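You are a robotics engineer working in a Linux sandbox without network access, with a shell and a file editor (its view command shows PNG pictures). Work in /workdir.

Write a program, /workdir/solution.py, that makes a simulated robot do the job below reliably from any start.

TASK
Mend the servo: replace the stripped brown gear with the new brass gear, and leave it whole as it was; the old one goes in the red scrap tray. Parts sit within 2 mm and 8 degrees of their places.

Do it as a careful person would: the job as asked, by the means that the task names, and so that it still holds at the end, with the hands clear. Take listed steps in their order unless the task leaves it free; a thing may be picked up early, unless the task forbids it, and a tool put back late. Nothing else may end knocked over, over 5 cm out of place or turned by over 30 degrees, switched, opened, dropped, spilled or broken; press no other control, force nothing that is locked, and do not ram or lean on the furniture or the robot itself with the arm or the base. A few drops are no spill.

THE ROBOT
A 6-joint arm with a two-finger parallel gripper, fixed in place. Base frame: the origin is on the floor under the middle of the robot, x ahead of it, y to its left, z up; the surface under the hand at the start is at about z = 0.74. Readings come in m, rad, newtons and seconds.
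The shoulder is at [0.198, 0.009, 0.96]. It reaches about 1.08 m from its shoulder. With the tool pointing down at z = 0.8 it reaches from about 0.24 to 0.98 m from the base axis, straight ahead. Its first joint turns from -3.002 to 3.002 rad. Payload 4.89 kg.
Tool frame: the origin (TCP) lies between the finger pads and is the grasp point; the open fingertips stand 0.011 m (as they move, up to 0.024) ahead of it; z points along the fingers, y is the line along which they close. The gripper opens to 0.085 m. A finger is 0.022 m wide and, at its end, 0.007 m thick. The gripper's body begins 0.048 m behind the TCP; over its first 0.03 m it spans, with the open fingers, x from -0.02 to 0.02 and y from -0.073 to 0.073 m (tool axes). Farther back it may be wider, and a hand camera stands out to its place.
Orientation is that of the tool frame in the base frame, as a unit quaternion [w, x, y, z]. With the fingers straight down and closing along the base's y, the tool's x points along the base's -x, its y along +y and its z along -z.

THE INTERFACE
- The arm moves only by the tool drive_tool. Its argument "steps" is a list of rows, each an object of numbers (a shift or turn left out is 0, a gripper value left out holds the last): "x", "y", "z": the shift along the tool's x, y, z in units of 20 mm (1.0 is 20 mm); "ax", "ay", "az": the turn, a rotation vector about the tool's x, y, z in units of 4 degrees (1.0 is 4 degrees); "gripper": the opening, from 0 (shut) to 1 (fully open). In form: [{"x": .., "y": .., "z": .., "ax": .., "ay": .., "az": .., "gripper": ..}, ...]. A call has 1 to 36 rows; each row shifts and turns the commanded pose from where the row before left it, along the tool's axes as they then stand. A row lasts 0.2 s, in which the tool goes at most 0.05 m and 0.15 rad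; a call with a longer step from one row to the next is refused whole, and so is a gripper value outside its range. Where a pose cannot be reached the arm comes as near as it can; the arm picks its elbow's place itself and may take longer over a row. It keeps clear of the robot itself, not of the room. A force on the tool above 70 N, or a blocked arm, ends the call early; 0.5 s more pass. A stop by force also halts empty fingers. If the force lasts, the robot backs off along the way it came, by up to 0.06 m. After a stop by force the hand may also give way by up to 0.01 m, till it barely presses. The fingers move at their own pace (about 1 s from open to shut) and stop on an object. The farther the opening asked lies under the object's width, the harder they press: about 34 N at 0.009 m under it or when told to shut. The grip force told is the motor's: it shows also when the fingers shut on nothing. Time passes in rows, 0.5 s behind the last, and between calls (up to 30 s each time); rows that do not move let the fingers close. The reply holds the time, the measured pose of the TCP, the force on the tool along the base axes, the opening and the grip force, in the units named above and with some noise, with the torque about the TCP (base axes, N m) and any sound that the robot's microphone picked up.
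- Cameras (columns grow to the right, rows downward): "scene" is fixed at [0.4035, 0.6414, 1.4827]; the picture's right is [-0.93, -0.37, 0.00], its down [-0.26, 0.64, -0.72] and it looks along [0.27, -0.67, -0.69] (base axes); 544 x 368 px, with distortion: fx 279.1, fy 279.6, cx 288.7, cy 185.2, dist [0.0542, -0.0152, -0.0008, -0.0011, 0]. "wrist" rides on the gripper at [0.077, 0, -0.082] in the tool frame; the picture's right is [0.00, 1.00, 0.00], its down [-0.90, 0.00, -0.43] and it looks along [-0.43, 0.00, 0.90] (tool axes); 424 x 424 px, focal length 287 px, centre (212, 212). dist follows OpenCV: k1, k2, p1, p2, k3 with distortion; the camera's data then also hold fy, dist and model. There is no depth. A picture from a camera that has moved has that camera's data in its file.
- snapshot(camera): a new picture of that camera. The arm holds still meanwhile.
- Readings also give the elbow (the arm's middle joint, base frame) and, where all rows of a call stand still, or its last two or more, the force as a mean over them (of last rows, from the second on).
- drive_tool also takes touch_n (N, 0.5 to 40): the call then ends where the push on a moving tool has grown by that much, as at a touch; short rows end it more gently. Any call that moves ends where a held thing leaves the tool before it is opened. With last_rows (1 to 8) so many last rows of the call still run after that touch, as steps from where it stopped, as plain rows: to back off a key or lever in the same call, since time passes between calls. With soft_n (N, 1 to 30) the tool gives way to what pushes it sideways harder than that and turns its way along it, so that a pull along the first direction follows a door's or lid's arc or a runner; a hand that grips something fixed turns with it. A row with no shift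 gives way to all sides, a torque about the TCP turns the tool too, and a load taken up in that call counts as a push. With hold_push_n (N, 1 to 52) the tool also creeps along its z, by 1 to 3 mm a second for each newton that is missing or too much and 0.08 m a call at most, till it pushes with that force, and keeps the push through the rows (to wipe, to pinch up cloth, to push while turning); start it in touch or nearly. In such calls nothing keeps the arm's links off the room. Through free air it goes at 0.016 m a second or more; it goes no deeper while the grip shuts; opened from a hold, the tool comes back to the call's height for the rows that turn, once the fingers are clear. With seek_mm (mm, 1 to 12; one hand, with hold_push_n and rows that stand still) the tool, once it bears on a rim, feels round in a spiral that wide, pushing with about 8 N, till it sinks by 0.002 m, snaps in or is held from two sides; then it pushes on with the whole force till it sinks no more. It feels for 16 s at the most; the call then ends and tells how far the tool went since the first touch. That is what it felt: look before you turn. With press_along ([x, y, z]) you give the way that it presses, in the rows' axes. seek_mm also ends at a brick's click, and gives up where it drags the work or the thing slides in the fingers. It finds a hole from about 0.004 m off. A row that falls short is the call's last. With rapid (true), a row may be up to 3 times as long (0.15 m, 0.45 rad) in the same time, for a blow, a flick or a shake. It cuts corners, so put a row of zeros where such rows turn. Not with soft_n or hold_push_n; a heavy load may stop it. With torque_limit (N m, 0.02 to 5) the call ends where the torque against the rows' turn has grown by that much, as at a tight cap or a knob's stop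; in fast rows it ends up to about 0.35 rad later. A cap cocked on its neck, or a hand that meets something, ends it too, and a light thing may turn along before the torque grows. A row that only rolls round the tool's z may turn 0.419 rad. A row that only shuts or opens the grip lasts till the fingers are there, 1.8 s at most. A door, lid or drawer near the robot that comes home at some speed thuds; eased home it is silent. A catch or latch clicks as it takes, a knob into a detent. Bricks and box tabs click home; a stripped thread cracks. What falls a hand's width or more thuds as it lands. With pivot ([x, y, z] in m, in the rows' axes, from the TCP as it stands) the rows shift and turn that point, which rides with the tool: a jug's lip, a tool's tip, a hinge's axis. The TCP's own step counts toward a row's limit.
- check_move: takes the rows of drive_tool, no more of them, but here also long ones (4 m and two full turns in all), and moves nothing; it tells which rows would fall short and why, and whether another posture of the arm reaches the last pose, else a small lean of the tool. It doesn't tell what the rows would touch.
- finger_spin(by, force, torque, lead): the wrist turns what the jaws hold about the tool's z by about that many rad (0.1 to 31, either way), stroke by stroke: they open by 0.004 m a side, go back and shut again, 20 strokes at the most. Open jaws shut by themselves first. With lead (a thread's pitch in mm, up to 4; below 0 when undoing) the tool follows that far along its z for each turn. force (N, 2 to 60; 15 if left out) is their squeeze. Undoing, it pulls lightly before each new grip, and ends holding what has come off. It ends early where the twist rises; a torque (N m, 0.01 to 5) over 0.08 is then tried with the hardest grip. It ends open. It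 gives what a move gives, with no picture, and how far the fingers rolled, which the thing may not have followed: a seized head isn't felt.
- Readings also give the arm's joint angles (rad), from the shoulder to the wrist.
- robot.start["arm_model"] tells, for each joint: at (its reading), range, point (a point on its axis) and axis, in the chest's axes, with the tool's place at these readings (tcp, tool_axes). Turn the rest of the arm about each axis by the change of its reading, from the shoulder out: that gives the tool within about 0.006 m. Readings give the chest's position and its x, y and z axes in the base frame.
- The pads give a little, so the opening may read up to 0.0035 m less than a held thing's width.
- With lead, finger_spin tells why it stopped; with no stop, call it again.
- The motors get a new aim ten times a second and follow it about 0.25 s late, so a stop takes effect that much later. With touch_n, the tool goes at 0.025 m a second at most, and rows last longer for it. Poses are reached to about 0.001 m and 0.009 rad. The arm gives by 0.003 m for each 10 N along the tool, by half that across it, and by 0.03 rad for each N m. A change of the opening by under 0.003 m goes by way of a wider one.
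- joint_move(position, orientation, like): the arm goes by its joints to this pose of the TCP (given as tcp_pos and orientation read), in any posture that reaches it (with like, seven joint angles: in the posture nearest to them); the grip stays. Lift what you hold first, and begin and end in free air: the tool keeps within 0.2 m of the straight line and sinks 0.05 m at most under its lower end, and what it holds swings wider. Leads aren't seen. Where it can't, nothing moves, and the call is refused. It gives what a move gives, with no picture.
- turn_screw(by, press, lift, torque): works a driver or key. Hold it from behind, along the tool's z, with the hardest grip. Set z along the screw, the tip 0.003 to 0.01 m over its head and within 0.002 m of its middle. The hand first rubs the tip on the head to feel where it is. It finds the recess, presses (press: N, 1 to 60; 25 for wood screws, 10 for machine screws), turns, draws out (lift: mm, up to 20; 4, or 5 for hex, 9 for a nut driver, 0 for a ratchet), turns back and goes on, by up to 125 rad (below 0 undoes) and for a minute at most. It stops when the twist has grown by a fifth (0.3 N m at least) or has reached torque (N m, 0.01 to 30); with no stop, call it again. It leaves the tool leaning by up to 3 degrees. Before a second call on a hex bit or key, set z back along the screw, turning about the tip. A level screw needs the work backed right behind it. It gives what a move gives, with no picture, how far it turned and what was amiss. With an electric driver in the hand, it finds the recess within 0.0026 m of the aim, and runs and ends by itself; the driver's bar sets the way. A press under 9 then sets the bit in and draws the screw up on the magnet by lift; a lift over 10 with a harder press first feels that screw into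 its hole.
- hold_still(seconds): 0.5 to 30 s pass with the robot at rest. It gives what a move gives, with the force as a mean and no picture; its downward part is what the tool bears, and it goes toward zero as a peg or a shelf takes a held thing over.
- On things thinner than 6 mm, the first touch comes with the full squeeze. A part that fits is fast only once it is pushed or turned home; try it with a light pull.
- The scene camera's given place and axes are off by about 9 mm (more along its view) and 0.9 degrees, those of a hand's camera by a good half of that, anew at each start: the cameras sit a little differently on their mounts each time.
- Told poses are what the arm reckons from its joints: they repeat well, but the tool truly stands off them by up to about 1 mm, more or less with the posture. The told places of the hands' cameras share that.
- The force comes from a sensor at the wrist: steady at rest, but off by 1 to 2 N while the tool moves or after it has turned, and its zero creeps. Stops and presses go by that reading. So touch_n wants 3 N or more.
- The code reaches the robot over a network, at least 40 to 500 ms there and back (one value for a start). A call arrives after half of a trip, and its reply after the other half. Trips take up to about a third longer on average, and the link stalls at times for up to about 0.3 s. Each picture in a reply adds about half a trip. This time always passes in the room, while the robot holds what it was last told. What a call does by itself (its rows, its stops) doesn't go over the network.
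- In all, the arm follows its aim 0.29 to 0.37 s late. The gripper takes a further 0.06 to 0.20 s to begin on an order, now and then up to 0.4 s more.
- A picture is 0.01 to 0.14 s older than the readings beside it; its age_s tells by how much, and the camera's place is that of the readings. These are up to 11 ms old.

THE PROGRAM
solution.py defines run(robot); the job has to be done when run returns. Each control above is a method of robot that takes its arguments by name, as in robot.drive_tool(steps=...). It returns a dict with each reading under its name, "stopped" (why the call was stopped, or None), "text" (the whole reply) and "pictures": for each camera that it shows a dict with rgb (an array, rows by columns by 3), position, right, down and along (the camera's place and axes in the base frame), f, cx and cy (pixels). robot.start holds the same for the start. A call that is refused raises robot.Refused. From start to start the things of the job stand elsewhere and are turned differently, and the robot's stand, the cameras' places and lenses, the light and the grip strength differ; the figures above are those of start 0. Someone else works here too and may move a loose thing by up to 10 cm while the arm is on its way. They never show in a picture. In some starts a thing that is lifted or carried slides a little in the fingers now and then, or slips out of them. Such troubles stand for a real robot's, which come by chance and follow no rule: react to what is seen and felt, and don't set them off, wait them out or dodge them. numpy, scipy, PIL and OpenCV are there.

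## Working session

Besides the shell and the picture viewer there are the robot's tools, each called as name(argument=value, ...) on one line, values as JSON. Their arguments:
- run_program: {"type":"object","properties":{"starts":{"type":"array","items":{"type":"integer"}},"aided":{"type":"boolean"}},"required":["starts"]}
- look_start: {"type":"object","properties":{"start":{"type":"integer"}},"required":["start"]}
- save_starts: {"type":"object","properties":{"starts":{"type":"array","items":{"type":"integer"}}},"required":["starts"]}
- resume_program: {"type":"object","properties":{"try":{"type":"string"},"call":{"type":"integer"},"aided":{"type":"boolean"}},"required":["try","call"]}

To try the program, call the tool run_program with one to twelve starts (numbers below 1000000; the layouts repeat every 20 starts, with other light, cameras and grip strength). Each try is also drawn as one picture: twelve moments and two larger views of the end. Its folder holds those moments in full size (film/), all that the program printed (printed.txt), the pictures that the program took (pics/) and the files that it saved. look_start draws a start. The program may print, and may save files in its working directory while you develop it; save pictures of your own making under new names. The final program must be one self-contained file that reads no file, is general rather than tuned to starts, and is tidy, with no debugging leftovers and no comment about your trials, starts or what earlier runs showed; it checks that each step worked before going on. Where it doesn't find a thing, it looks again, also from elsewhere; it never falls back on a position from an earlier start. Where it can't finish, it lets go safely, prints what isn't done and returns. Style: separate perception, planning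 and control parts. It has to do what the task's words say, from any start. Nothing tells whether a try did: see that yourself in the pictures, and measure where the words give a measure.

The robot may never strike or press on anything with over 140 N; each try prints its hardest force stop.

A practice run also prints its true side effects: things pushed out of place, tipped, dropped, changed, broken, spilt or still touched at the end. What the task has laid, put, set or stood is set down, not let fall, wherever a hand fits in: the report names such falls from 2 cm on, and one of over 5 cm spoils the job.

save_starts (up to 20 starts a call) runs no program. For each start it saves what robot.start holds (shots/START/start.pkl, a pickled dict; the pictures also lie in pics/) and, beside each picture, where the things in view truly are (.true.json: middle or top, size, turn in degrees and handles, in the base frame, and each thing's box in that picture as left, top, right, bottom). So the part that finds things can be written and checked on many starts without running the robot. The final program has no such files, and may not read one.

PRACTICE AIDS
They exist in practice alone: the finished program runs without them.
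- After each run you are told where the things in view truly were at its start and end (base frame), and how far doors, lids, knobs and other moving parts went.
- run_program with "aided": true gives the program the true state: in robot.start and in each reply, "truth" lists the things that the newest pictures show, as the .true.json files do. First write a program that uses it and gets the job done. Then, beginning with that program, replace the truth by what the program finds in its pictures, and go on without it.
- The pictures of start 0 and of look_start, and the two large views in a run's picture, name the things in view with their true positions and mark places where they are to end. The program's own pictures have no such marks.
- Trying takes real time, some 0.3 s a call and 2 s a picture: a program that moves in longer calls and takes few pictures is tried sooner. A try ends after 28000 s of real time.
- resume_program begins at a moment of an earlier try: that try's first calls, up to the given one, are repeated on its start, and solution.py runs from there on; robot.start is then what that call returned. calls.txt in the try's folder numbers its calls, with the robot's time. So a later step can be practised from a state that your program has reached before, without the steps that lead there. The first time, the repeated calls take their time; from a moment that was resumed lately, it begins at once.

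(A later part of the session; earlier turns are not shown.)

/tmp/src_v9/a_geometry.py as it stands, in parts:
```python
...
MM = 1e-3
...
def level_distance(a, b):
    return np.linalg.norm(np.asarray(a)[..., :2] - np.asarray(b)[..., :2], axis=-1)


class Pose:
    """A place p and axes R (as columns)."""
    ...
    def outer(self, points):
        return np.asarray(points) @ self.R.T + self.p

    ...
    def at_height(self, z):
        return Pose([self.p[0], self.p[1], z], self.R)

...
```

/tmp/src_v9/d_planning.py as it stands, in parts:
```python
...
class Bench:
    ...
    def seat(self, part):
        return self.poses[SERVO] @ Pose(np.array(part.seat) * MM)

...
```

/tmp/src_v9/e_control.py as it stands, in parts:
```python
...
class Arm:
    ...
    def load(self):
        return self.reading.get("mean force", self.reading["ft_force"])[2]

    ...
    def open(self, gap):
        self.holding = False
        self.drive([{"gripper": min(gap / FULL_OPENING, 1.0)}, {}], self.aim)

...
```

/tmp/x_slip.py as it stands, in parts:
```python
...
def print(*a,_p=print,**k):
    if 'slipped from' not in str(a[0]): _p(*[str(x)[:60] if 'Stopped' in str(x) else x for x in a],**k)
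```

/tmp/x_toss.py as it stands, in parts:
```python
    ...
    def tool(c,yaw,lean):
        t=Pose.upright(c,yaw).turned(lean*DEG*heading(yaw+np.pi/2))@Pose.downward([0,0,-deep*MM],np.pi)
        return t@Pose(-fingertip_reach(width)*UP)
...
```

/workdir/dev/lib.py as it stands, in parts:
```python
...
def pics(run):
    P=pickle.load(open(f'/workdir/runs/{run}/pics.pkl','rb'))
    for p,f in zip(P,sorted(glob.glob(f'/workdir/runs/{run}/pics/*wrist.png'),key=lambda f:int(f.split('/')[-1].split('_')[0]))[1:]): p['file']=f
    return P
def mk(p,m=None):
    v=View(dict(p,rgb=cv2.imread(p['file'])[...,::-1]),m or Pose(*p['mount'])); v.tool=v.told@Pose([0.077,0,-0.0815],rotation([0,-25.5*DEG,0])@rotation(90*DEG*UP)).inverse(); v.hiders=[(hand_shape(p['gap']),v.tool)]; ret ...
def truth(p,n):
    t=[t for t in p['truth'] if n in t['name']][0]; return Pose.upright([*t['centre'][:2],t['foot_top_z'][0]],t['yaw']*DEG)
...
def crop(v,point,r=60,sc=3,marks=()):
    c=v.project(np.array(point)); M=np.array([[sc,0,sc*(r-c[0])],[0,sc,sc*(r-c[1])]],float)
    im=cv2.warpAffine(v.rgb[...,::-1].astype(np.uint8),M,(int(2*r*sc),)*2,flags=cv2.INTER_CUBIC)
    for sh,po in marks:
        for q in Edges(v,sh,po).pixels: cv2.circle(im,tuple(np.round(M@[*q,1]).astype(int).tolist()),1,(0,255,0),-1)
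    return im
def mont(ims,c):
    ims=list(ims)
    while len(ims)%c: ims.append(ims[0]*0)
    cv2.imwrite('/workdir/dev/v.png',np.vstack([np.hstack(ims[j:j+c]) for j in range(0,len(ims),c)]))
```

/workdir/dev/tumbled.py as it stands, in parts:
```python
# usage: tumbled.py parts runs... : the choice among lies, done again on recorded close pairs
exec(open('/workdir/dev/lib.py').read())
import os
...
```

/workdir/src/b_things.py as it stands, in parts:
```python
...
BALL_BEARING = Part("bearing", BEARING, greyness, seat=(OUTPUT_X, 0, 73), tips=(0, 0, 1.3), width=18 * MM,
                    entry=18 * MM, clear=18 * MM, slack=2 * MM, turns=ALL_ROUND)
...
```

```bash
cd /workdir && ls runs/090_start100000 runs/090_start100000/pics | head -20; sed -n 215,222p runs/090_start100000/calls.txt | cut -c1-200; cat $(ls runs/090_start100000/pics/*wrist.json | tail -1) | head -c 700; python - <<'E'
import pickle
P=pickle.load(open('/workdir/runs/086_start1/pics.pkl','rb'))
print([(i,p['tag'],round(p['gap']*1000)) for i,p in enumerate(P)][36:])
E
```

```text
runs/090_start100000:
calls.txt
film
film.png
pics
printed.txt
solution.py

runs/090_start100000/pics:
000_scene.json
000_scene.png
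000_wrist.json
000_wrist.png
003_wrist.json
003_wrist.png
006_wrist.json
006_wrist.png
009_wrist.json
009_wrist.png
011_wrist.json
215 384.1 s drive_tool
216 385.6 s drive_tool
217 388.6 s drive_tool
218 390.4 s drive_tool
219 392.3 s drive_tool
220 394.3 s drive_tool
221 396.8 s drive_tool
222 397.0 s snapshot
{"position": [0.5523, -0.0829, 1.1612], "right": [0.1517, 0.9884, -0.0034], "down": [0.8924, -0.1355, 0.4305], "along": [0.4251, -0.0683, -0.9026], "f": 286.8, "cx": 212.0, "cy": 212.0, "age_s": 0.016}[(36, 'locate_seat', 20), (37, 'measurements', 21), (38, 'measurements', 21), (39, 'look_past_part', 10), (40, 'measurements', 22), (41, 'measurements', 22), (42, 'locate_seat', 22), (43, 'measurements', 46), (44, 'measurements', 46), (45, 'look_past_part', 34), (46, 'measurements', 46), (47, 'measurements', 46), (48, 'locate_seat', 46), (49, 'measurements', 41), (50, 'measurements', 41), (51, 'look_past_part', 29), (52, 'measurements', 41), (53, 'measurements', 41), (54, 'locate_seat', 41), (55, 'overlook', 41)]
```

```bash
cd /workdir && cat > /tmp/c9.py <<'E'
exec(open('/workdir/dev/lib.py').read())
S={}
for r in glob.glob('/workdir/runs/08[67]*/pics.pkl'):
    P=pickle.load(open(r,'rb')); S[int(r.split('start')[1].split('/')[0])%20]=truth(P[5],'vice').at_height(.74)
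ims=[]
for r in [r for a in sys.argv[1:] for r in sorted(glob.glob(f'/workdir/runs/{a}_*'))]:
    n=int(r.split('start')[1]); s=S[n%20]; seat=s@Pose(np.array(BALL_BEARING.seat)*MM)
    F=sorted(glob.glob(r+'/pics/*wrist.png'),key=lambda f:int(f.split('/')[-1].split('_')[0]))
    for f in F[:-15][::-1]:
        p=json.load(open(f[:-3]+'json'))
        if abs(p['position'][2]-.967)>.004: continue
        v=mk(dict(p,file=f,gap=.02),Pose())
        if level_distance(v.tool.p,seat.p)>.006: continue
        im=crop(v,s.outer([-.006,0,.07]),55,2.2); cv2.putText(im,f'{n} ({len(F)-1})',(3,14),0,.5,(0,255,0),1); ims.append(im); break
mont(ims,6)
E
python /tmp/c9.py 090 091
```

```text
(no output)
```

View /workdir/dev/v.png

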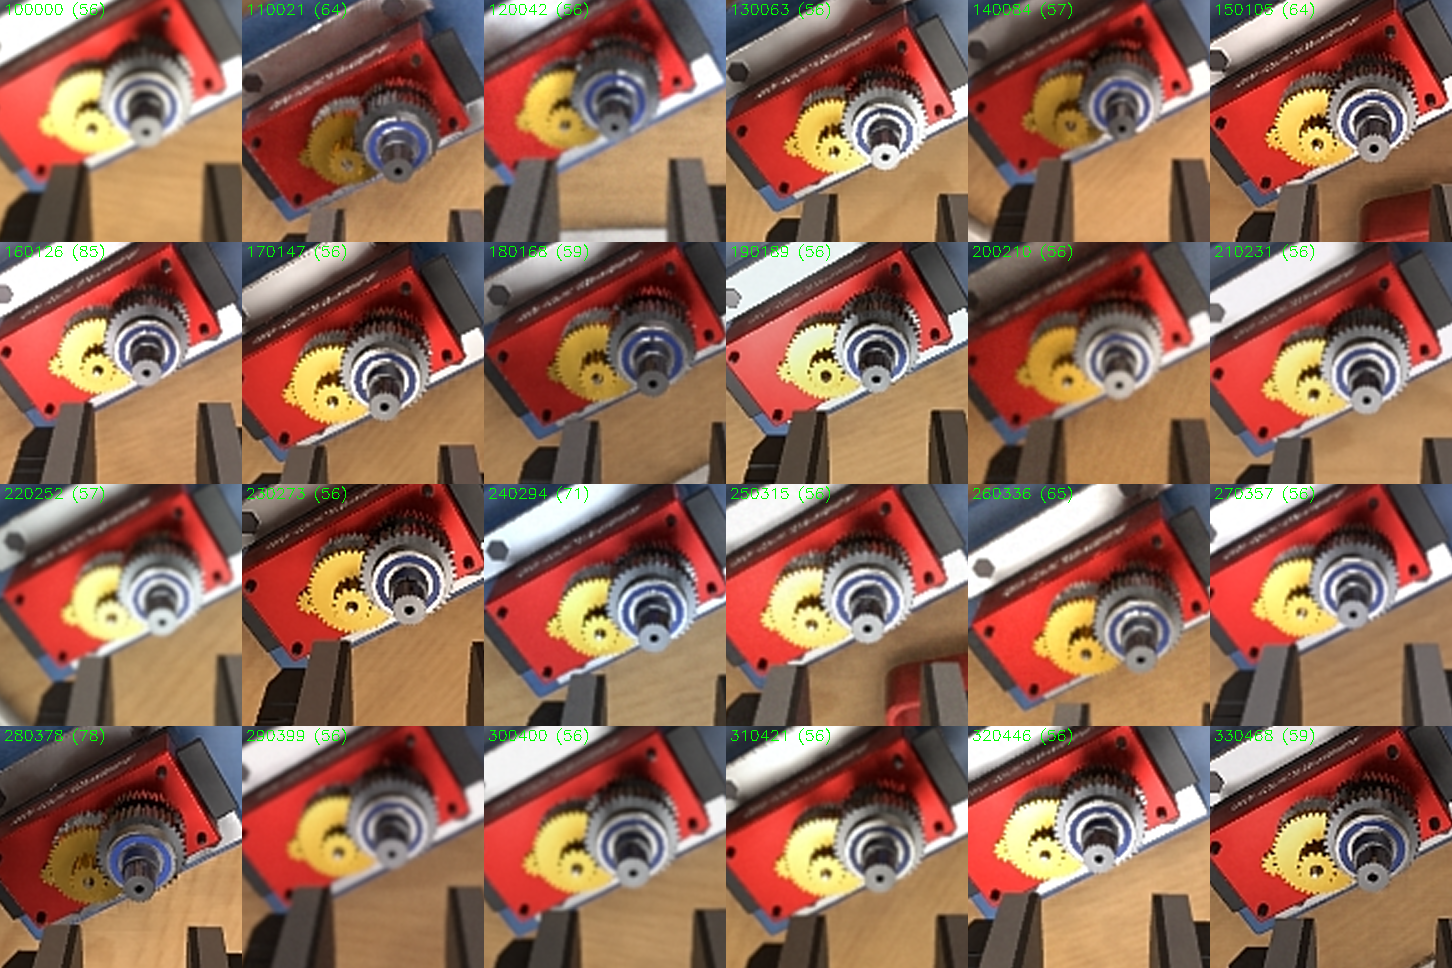

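View /workdir/runs/090_start160126/film.png

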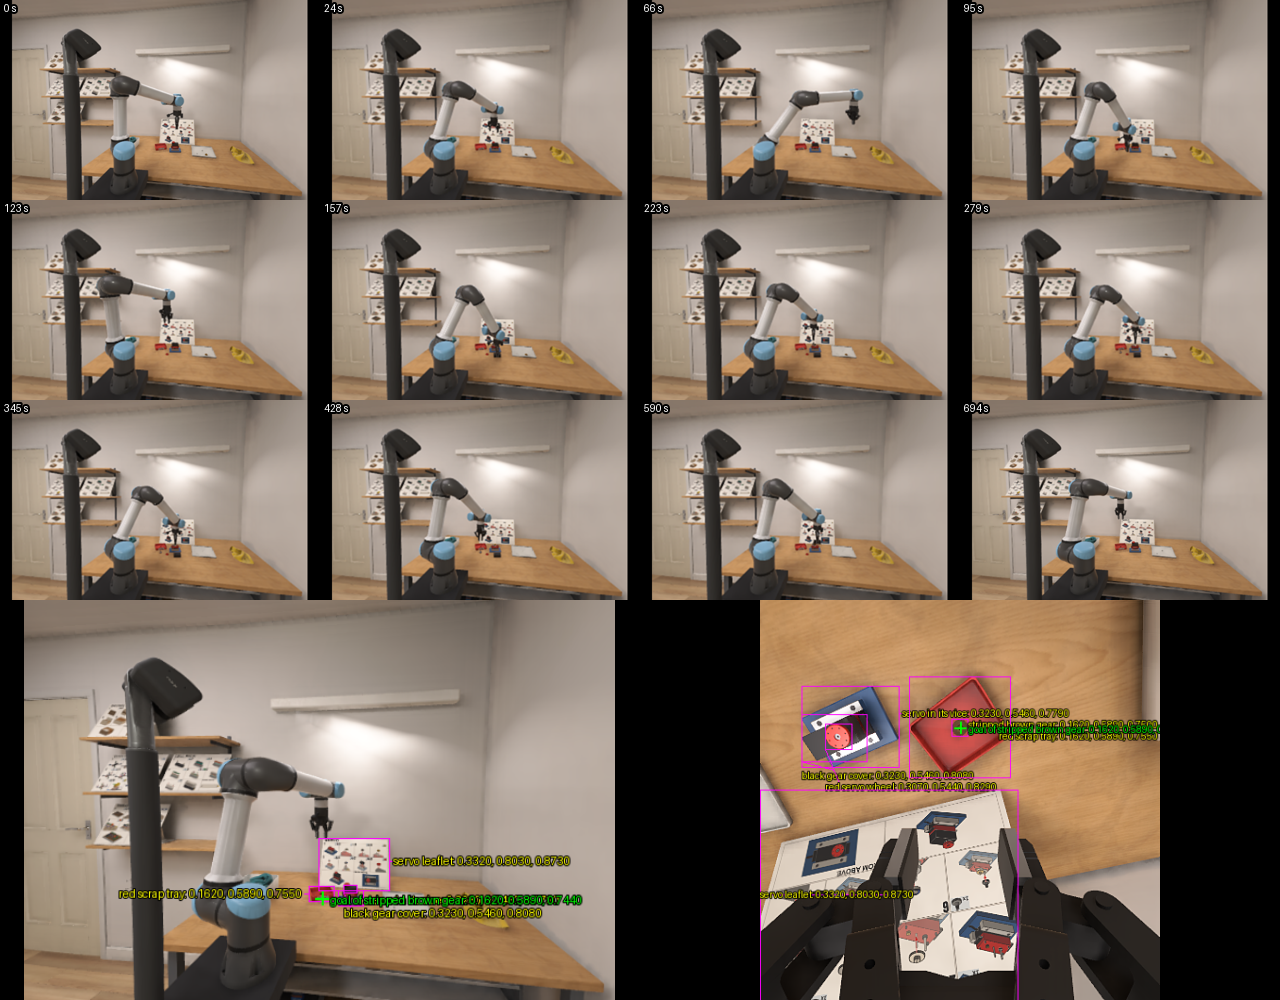

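run_program(starts=[340482,350503,360524,370545,380567,390589,970010,975013,980034,985056,990077,995099])

```text
start 340482: the program ran to its end; ended at 509 s after 281 calls; force stops 0; side effects: none; picture: runs/092_start340482/film.png
truly, at the start (base frame, m): servo in its vice middle [0.679, -0.308, 0.779], turned -61.0 degrees; new brass gear middle [0.583, -0.208, 0.746], turned -81.0 degrees; black gear cover middle [0.679, -0.308, 0.808], turned -61.0 degrees; red servo wheel middle [0.671, -0.294, 0.829], turned -61.0 degrees; scrap tray top [0.609, -0.042, 0.744], turned -77.0 degrees; servo leaflet middle [0.865, -0.26, 0.873], turned -90.0 degrees; white servo tray middle [0.612, -0.521, 0.749], turned -93.0 degrees; red scrap tray middle [0.609, -0.042, 0.755], turned -77.0 degrees
truly, at the end (base frame, m): servo in its vice middle [0.679, -0.308, 0.779], turned -61.0 degrees; black gear cover middle [0.679, -0.308, 0.808], turned -61.0 degrees; red servo wheel middle [0.671, -0.294, 0.829], turned -60.0 degrees; stripped brown gear middle [0.61, -0.042, 0.75], turned 10.0 degrees; scrap tray top [0.609, -0.042, 0.744], turned -77.0 degrees; red scrap tray middle [0.609, -0.042, 0.755], turned -77.0 degrees; servo leaflet middle [0.865, -0.26, 0.873], turned -90.0 degrees
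The servo is mended and the brown gear is in the scrap tray.

start 350503: the program ran to its end; ended at 556 s after 275 calls; force stops 0; side effects: none; picture: runs/092_start350503/film.png
truly, at the start (base frame, m): servo in its vice middle [0.271, 0.493, 0.779], turned -44.0 degrees; new brass gear middle [0.316, 0.612, 0.746], turned -106.0 degrees; black gear cover middle [0.271, 0.493, 0.808], turned -44.0 degrees; red servo wheel middle [0.259, 0.505, 0.829], turned -44.0 degrees; scrap tray top [0.122, 0.592, 0.744], turned 0.0 degrees; white servo tray middle [0.54, 0.554, 0.749], turned 3.0 degrees; red scrap tray middle [0.122, 0.592, 0.755], turned 0.0 degrees
truly, at the end (base frame, m): servo in its vice middle [0.271, 0.493, 0.779], turned -44.0 degrees; grey output gear middle [0.259, 0.504, 0.819], turned -44.0 degrees; black gear cover middle [0.271, 0.493, 0.808], turned -44.0 degrees; red servo wheel middle [0.259, 0.504, 0.829], turned -44.0 degrees; stripped brown gear middle [0.122, 0.592, 0.75], turned 78.0 degrees; scrap tray top [0.122, 0.592, 0.744], turned 0.0 degrees; red scrap tray middle [0.122, 0.592, 0.755], turned 0.0 degrees; servo leaflet middle [0.312, 0.804, 0.873], turned 4.0 degrees
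The servo is mended and the brown gear is in the scrap tray.

start 360524: the program ran to its end; ended at 555 s after 293 calls; force stops 0; side effects: none; picture: runs/092_start360524/film.png
truly, at the start (base frame, m): servo in its vice middle [0.407, 0.586, 0.779], turned -19.0 degrees; new brass gear middle [0.637, 0.499, 0.75], turned 0.0 degrees; black gear cover middle [0.407, 0.586, 0.808], turned -19.0 degrees; red servo wheel middle [0.392, 0.591, 0.829], turned -19.0 degrees; scrap tray top [0.205, 0.572, 0.744], turned 13.0 degrees; red scrap tray middle [0.205, 0.572, 0.755], turned 13.0 degrees
truly, at the end (base frame, m): servo in its vice middle [0.407, 0.586, 0.779], turned -19.0 degrees; black gear cover middle [0.407, 0.586, 0.808], turned -19.0 degrees; red servo wheel middle [0.392, 0.591, 0.829], turned -20.0 degrees; stripped brown gear middle [0.205, 0.572, 0.75], turned 70.0 degrees; scrap tray top [0.205, 0.572, 0.744], turned 13.0 degrees; red scrap tray middle [0.205, 0.572, 0.755], turned 13.0 degrees; servo leaflet middle [0.426, 0.8, 0.873], turned 2.0 degrees
The servo is mended and the brown gear is in the scrap tray.

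start 370545: the program ran to its end; ended at 617 s after 316 calls; force stops 0; side effects: none; picture: runs/092_start370545/film.png
truly, at the start (base frame, m): servo in its vice middle [0.578, -0.268, 0.779], turned -78.0 degrees; new brass gear middle [0.673, -0.438, 0.746], turned 174.0 degrees; black gear cover middle [0.578, -0.268, 0.808], turned -78.0 degrees; red servo wheel middle [0.575, -0.252, 0.829], turned -78.0 degrees; scrap tray top [0.712, -0.237, 0.744], turned 175.0 degrees
truly, at the end (base frame, m): servo in its vice middle [0.578, -0.267, 0.779], turned -78.0 degrees; grey output gear middle [0.575, -0.252, 0.819], turned -78.0 degrees; black gear cover middle [0.578, -0.267, 0.808], turned -79.0 degrees; red servo wheel middle [0.575, -0.252, 0.829], turned -78.0 degrees; stripped brown gear middle [0.712, -0.238, 0.75], turned -19.0 degrees; scrap tray top [0.712, -0.237, 0.744], turned 175.0 degrees; red scrap tray middle [0.712, -0.237, 0.755], turned 175.0 degrees; servo leaflet middle [0.914, -0.332, 0.873], turned -89.0 degrees
The output gear slipped from the fingers.
The servo is mended and the brown gear is in the scrap tray.

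start 380567: the program ran to its end; ended at 487 s after 272 calls; force stops 0; side effects: none; picture: runs/092_start380567/film.png
truly, at the start (base frame, m): servo in its vice middle [0.338, 0.6, 0.779], turned -25.0 degrees; new brass gear middle [0.543, 0.601, 0.75], turned -113.0 degrees; black gear cover middle [0.338, 0.6, 0.808], turned -25.0 degrees; red servo wheel middle [0.323, 0.607, 0.829], turned -25.0 degrees; scrap tray top [0.186, 0.618, 0.744], turned 0.0 degrees; teal junior t-shirt middle [-0.199, 0.566, 0.778], its own corners (two of the hem, then the upper outer ends) [[-0.176, 0.559, 0.773], [-0.197, 0.592, 0.746], [-0.223, 0.507, 0.745], [-0.259, 0.662, 0.745]], the middle of its top edge [-0.268, 0.581, 0.746], 17% lying open; white laundry tub middle [-0.21, 0.56, 0.775], turned 90.0 degrees; red scrap tray middle [0.186, 0.618, 0.755], turned 0.0 degrees
truly, at the end (base frame, m): servo in its vice middle [0.337, 0.6, 0.779], turned -25.0 degrees; black gear cover middle [0.337, 0.6, 0.808], turned -25.0 degrees; red servo wheel middle [0.323, 0.607, 0.829], turned -25.0 degrees; stripped brown gear middle [0.186, 0.617, 0.75], turned 73.0 degrees; scrap tray top [0.186, 0.618, 0.744], turned 0.0 degrees; red scrap tray middle [0.186, 0.618, 0.755], turned 0.0 degrees; servo leaflet middle [0.424, 0.802, 0.873], turned 1.0 degrees
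The servo is mended and the brown gear is in the scrap tray.

start 390589: the program ran to its end; ended at 596 s after 331 calls; force stops 0; side effects: none; picture: runs/092_start390589/film.png
truly, at the start (base frame, m): servo in its vice middle [0.677, -0.277, 0.779], turned -85.0 degrees; new brass gear middle [0.631, -0.472, 0.75], turned -48.0 degrees; black gear cover middle [0.677, -0.277, 0.808], turned -85.0 degrees; red servo wheel middle [0.676, -0.261, 0.829], turned -85.0 degrees; scrap tray top [0.7, -0.097, 0.744], turned -80.0 degrees
truly, at the end (base frame, m): servo in its vice middle [0.677, -0.277, 0.779], turned -85.0 degrees; black gear cover middle [0.677, -0.277, 0.808], turned -85.0 degrees; red servo wheel middle [0.676, -0.261, 0.829], turned -85.0 degrees; stripped brown gear middle [0.699, -0.097, 0.75], turned -8.0 degrees; scrap tray top [0.7, -0.097, 0.744], turned -80.0 degrees; red scrap tray middle [0.7, -0.097, 0.755], turned -80.0 degrees; servo leaflet middle [0.907, -0.2, 0.873], turned -90.0 degrees
The servo is mended and the brown gear is in the scrap tray.

start 970010: the program ran to its end; ended at 508 s after 290 calls; force stops 0; side effects: none; picture: runs/092_start970010/film.png
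truly, at the start (base frame, m): servo in its vice middle [0.372, 0.566, 0.779], turned -41.0 degrees; new brass gear middle [0.533, 0.416, 0.746], turned -163.0 degrees; black gear cover middle [0.372, 0.566, 0.808], turned -41.0 degrees; red servo wheel middle [0.36, 0.576, 0.829], turned -41.0 degrees; scrap tray top [0.152, 0.566, 0.744], turned 16.0 degrees; red scrap tray middle [0.152, 0.566, 0.755], turned 16.0 degrees; teal junior t-shirt middle [-0.199, 0.566, 0.778], its own corners (two of the hem, then the upper outer ends) [[-0.176, 0.559, 0.773], [-0.197, 0.592, 0.746], [-0.223, 0.507, 0.745], [-0.259, 0.662, 0.745]], the middle of its top edge [-0.268, 0.581, 0.746], 17% lying open; white laundry tub middle [-0.21, 0.56, 0.775], turned 90.0 degrees; servo leaflet middle [0.315, 0.819, 0.873], turned 1.0 degrees
truly, at the end (base frame, m): servo in its vice middle [0.372, 0.566, 0.779], turned -41.0 degrees; black gear cover middle [0.372, 0.566, 0.808], turned -41.0 degrees; red servo wheel middle [0.36, 0.576, 0.829], turned -41.0 degrees; stripped brown gear middle [0.151, 0.565, 0.75], turned 68.0 degrees; scrap tray top [0.152, 0.566, 0.744], turned 16.0 degrees; red scrap tray middle [0.152, 0.566, 0.755], turned 16.0 degrees; servo leaflet middle [0.315, 0.819, 0.873], turned 1.0 degrees
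The servo is mended and the brown gear is in the scrap tray.

start 975013: the program ran to its end; ended at 538 s after 290 calls; force stops 0; side effects: none; picture: runs/092_start975013/film.png
truly, at the start (base frame, m): servo in its vice middle [0.634, -0.299, 0.779], turned -115.0 degrees; new brass gear middle [0.553, -0.588, 0.75], turned -26.0 degrees; black gear cover middle [0.634, -0.299, 0.808], turned -115.0 degrees; red servo wheel middle [0.641, -0.284, 0.829], turned -115.0 degrees; scrap tray top [0.625, -0.132, 0.744], turned -113.0 degrees; red scrap tray middle [0.625, -0.132, 0.755], turned -113.0 degrees; servo leaflet middle [0.856, -0.244, 0.873], turned -89.0 degrees; teal junior t-shirt middle [0.616, 0.25, 0.778], its own corners (two of the hem, then the upper outer ends) [[0.609, 0.226, 0.773], [0.641, 0.248, 0.746], [0.557, 0.273, 0.745], [0.712, 0.31, 0.745]], the middle of its top edge [0.631, 0.319, 0.746], 17% lying open
truly, at the end (base frame, m): servo in its vice middle [0.634, -0.299, 0.779], turned -115.0 degrees; black gear cover middle [0.634, -0.299, 0.808], turned -114.0 degrees; red servo wheel middle [0.64, -0.284, 0.829], turned -114.0 degrees; stripped brown gear middle [0.624, -0.131, 0.75], turned -12.0 degrees; scrap tray top [0.626, -0.132, 0.744], turned -113.0 degrees; red scrap tray middle [0.626, -0.132, 0.755], turned -113.0 degrees; servo leaflet middle [0.856, -0.244, 0.873], turned -89.0 degrees
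The servo is mended and the brown gear is in the scrap tray.

start 980034: the program ran to its end; ended at 549 s after 295 calls; force stops 0; side effects: none; picture: runs/092_start980034/film.png
truly, at the start (base frame, m): servo in its vice middle [0.605, -0.206, 0.779], turned -75.0 degrees; new brass gear middle [0.579, -0.373, 0.746], turned 14.0 degrees; black gear cover middle [0.605, -0.206, 0.808], turned -75.0 degrees; red servo wheel middle [0.601, -0.19, 0.829], turned -75.0 degrees; scrap tray top [0.681, -0.043, 0.744], turned -82.0 degrees; red scrap tray middle [0.681, -0.043, 0.755], turned -82.0 degrees; teal junior t-shirt middle [0.666, 0.3, 0.778], its own corners (two of the hem, then the upper outer ends) [[0.659, 0.276, 0.773], [0.691, 0.298, 0.746], [0.607, 0.323, 0.745], [0.761, 0.36, 0.745]], the middle of its top edge [0.681, 0.369, 0.746], 17% lying open; white laundry tub middle [0.66, 0.31, 0.775], turned 0.0 degrees
truly, at the end (base frame, m): servo in its vice middle [0.605, -0.206, 0.779], turned -75.0 degrees; grey output gear middle [0.6, -0.19, 0.819], turned -75.0 degrees; black gear cover middle [0.605, -0.206, 0.808], turned -76.0 degrees; red servo wheel middle [0.6, -0.19, 0.829], turned -75.0 degrees; stripped brown gear middle [0.682, -0.043, 0.75], turned -4.0 degrees; scrap tray top [0.681, -0.043, 0.744], turned -82.0 degrees; red scrap tray middle [0.681, -0.043, 0.755], turned -82.0 degrees; servo leaflet middle [0.903, -0.254, 0.873], turned -86.0 degrees
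The servo is mended and the brown gear is in the scrap tray.

start 985056: the program ran to its end; ended at 494 s after 280 calls; force stops 0; side effects: none; picture: runs/092_start985056/film.png
truly, at the start (base frame, m): servo in its vice middle [0.288, 0.577, 0.779], turned 1.0 degrees; new brass gear middle [0.368, 0.482, 0.746], turned -108.0 degrees; black gear cover middle [0.288, 0.577, 0.808], turned 1.0 degrees; red servo wheel middle [0.272, 0.577, 0.829], turned 1.0 degrees; scrap tray top [0.11, 0.599, 0.744], turned -35.0 degrees; white servo tray middle [0.567, 0.555, 0.749], turned -8.0 degrees
truly, at the end (base frame, m): servo in its vice middle [0.288, 0.577, 0.779], turned 1.0 degrees; black gear cover middle [0.288, 0.577, 0.808], turned 2.0 degrees; red servo wheel middle [0.272, 0.577, 0.829], turned 2.0 degrees; stripped brown gear middle [0.109, 0.599, 0.75], turned 79.0 degrees; scrap tray top [0.11, 0.599, 0.744], turned -35.0 degrees; red scrap tray middle [0.11, 0.599, 0.755], turned -35.0 degrees; servo leaflet middle [0.313, 0.817, 0.873], turned 1.0 degrees
The servo is mended and the brown gear is in the scrap tray.

start 990077: the program ran to its end; ended at 545 s after 294 calls; force stops 0; side effects: none; picture: runs/092_start990077/film.png
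truly, at the start (base frame, m): servo in its vice middle [0.274, 0.509, 0.779], turned 10.0 degrees; new brass gear middle [0.511, 0.406, 0.746], turned -44.0 degrees; black gear cover middle [0.274, 0.509, 0.808], turned 10.0 degrees; red servo wheel middle [0.258, 0.506, 0.829], turned 10.0 degrees; scrap tray top [0.125, 0.629, 0.744], turned 0.0 degrees; white servo tray middle [0.564, 0.579, 0.749], turned -3.0 degrees
truly, at the end (base frame, m): servo in its vice middle [0.273, 0.509, 0.779], turned 10.0 degrees; grey output gear middle [0.258, 0.506, 0.819], turned 9.0 degrees; black gear cover middle [0.273, 0.509, 0.808], turned 10.0 degrees; red servo wheel middle [0.258, 0.506, 0.829], turned 10.0 degrees; stripped brown gear middle [0.124, 0.629, 0.75], turned 79.0 degrees; scrap tray top [0.125, 0.63, 0.744], turned 0.0 degrees; red scrap tray middle [0.125, 0.63, 0.755], turned 0.0 degrees; servo leaflet middle [0.303, 0.808, 0.873], turned 0.0 degrees
The servo is mended and the brown gear is in the scrap tray.

start 995099: the program ran to its end; ended at 500 s after 271 calls; force stops 0; side effects: none; picture: runs/092_start995099/film.png
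truly, at the start (base frame, m): servo in its vice middle [0.552, -0.391, 0.779], turned -44.0 degrees; black gear cover middle [0.552, -0.391, 0.808], turned -44.0 degrees; red servo wheel middle [0.541, -0.379, 0.829], turned -44.0 degrees; scrap tray top [0.621, -0.211, 0.744], turned -66.0 degrees; teal junior t-shirt middle [0.616, 0.149, 0.778], its own corners (two of the hem, then the upper outer ends) [[0.609, 0.126, 0.773], [0.642, 0.147, 0.746], [0.557, 0.173, 0.745], [0.712, 0.21, 0.745]], the middle of its top edge [0.631, 0.219, 0.746], 17% lying open; white laundry tub middle [0.61, 0.16, 0.775], turned 0.0 degrees; red scrap tray middle [0.621, -0.211, 0.755], turned -66.0 degrees
truly, at the end (base frame, m): servo in its vice middle [0.552, -0.39, 0.779], turned -44.0 degrees; grey output gear middle [0.54, -0.379, 0.819], turned -44.0 degrees; black gear cover middle [0.552, -0.39, 0.808], turned -44.0 degrees; red servo wheel middle [0.54, -0.379, 0.829], turned -44.0 degrees; stripped brown gear middle [0.621, -0.211, 0.75], turned -29.0 degrees; scrap tray top [0.621, -0.211, 0.744], turned -66.0 degrees; red scrap tray middle [0.621, -0.211, 0.755], turned -66.0 degrees; servo leaflet middle [0.865, -0.455, 0.873], turned -92.0 degrees
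The servo is mended and the brown gear is in the scrap tray.
```

```bash
cd /workdir && python /tmp/c9.py 092; cmp solution.py runs/092_start995099/solution.py && cmp solution.py dev/final_v9.py && echo same; grep -c slipped runs/09[012]*/printed.txt | grep -v ":0"; tail -14 solution.py; grep -niE "truth|trial|debug|pickle|start [0-9]" solution.py
```

```text
same
runs/090_start160126/printed.txt:3
runs/091_start240294/printed.txt:1
runs/091_start280378/printed.txt:1
runs/092_start370545/printed.txt:1
        self.arm.move(in_range(self.arm.aim.at_height(self.bench.table_z + OVERVIEW_HEIGHT)), step=25 * MM)


def run(robot):
    mender = Mender(robot)
    steps = mender.steps()
    try:
        while steps:
            mender.take(*steps[0][1:])
            steps.pop(0)
        print("The servo is mended and the brown gear is in the scrap tray.")
    except (Unfinished, robot.Refused) as reason:
        print(f"Stopped: {reason}. Not done: {'; '.join(step[0] for step in steps)}.")
    mender.leave()
```

View /workdir/dev/v.png

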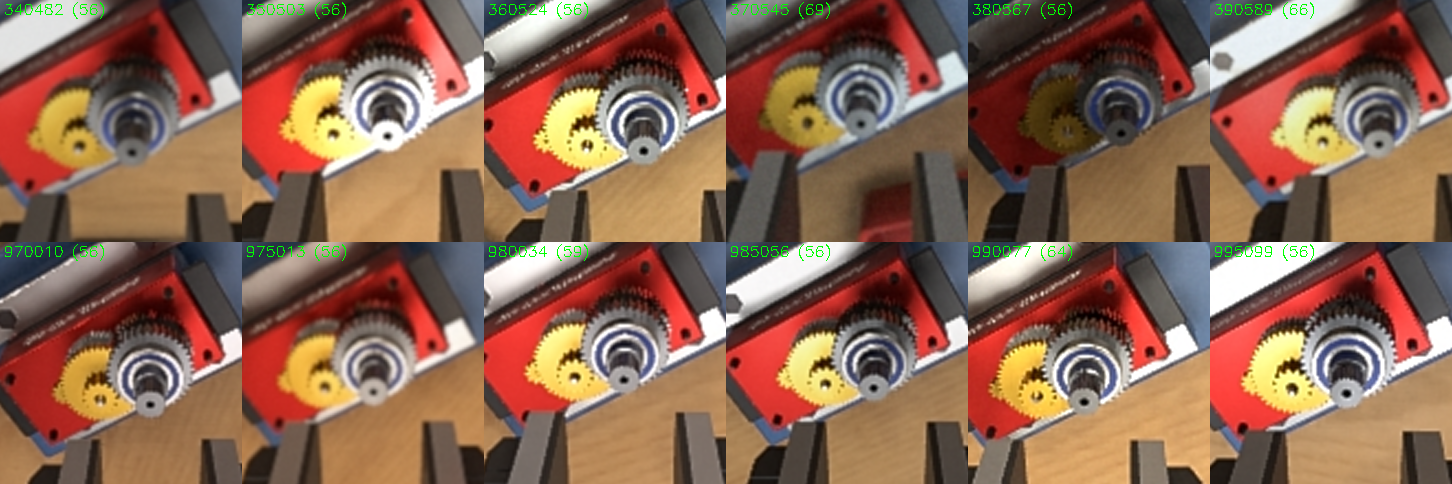

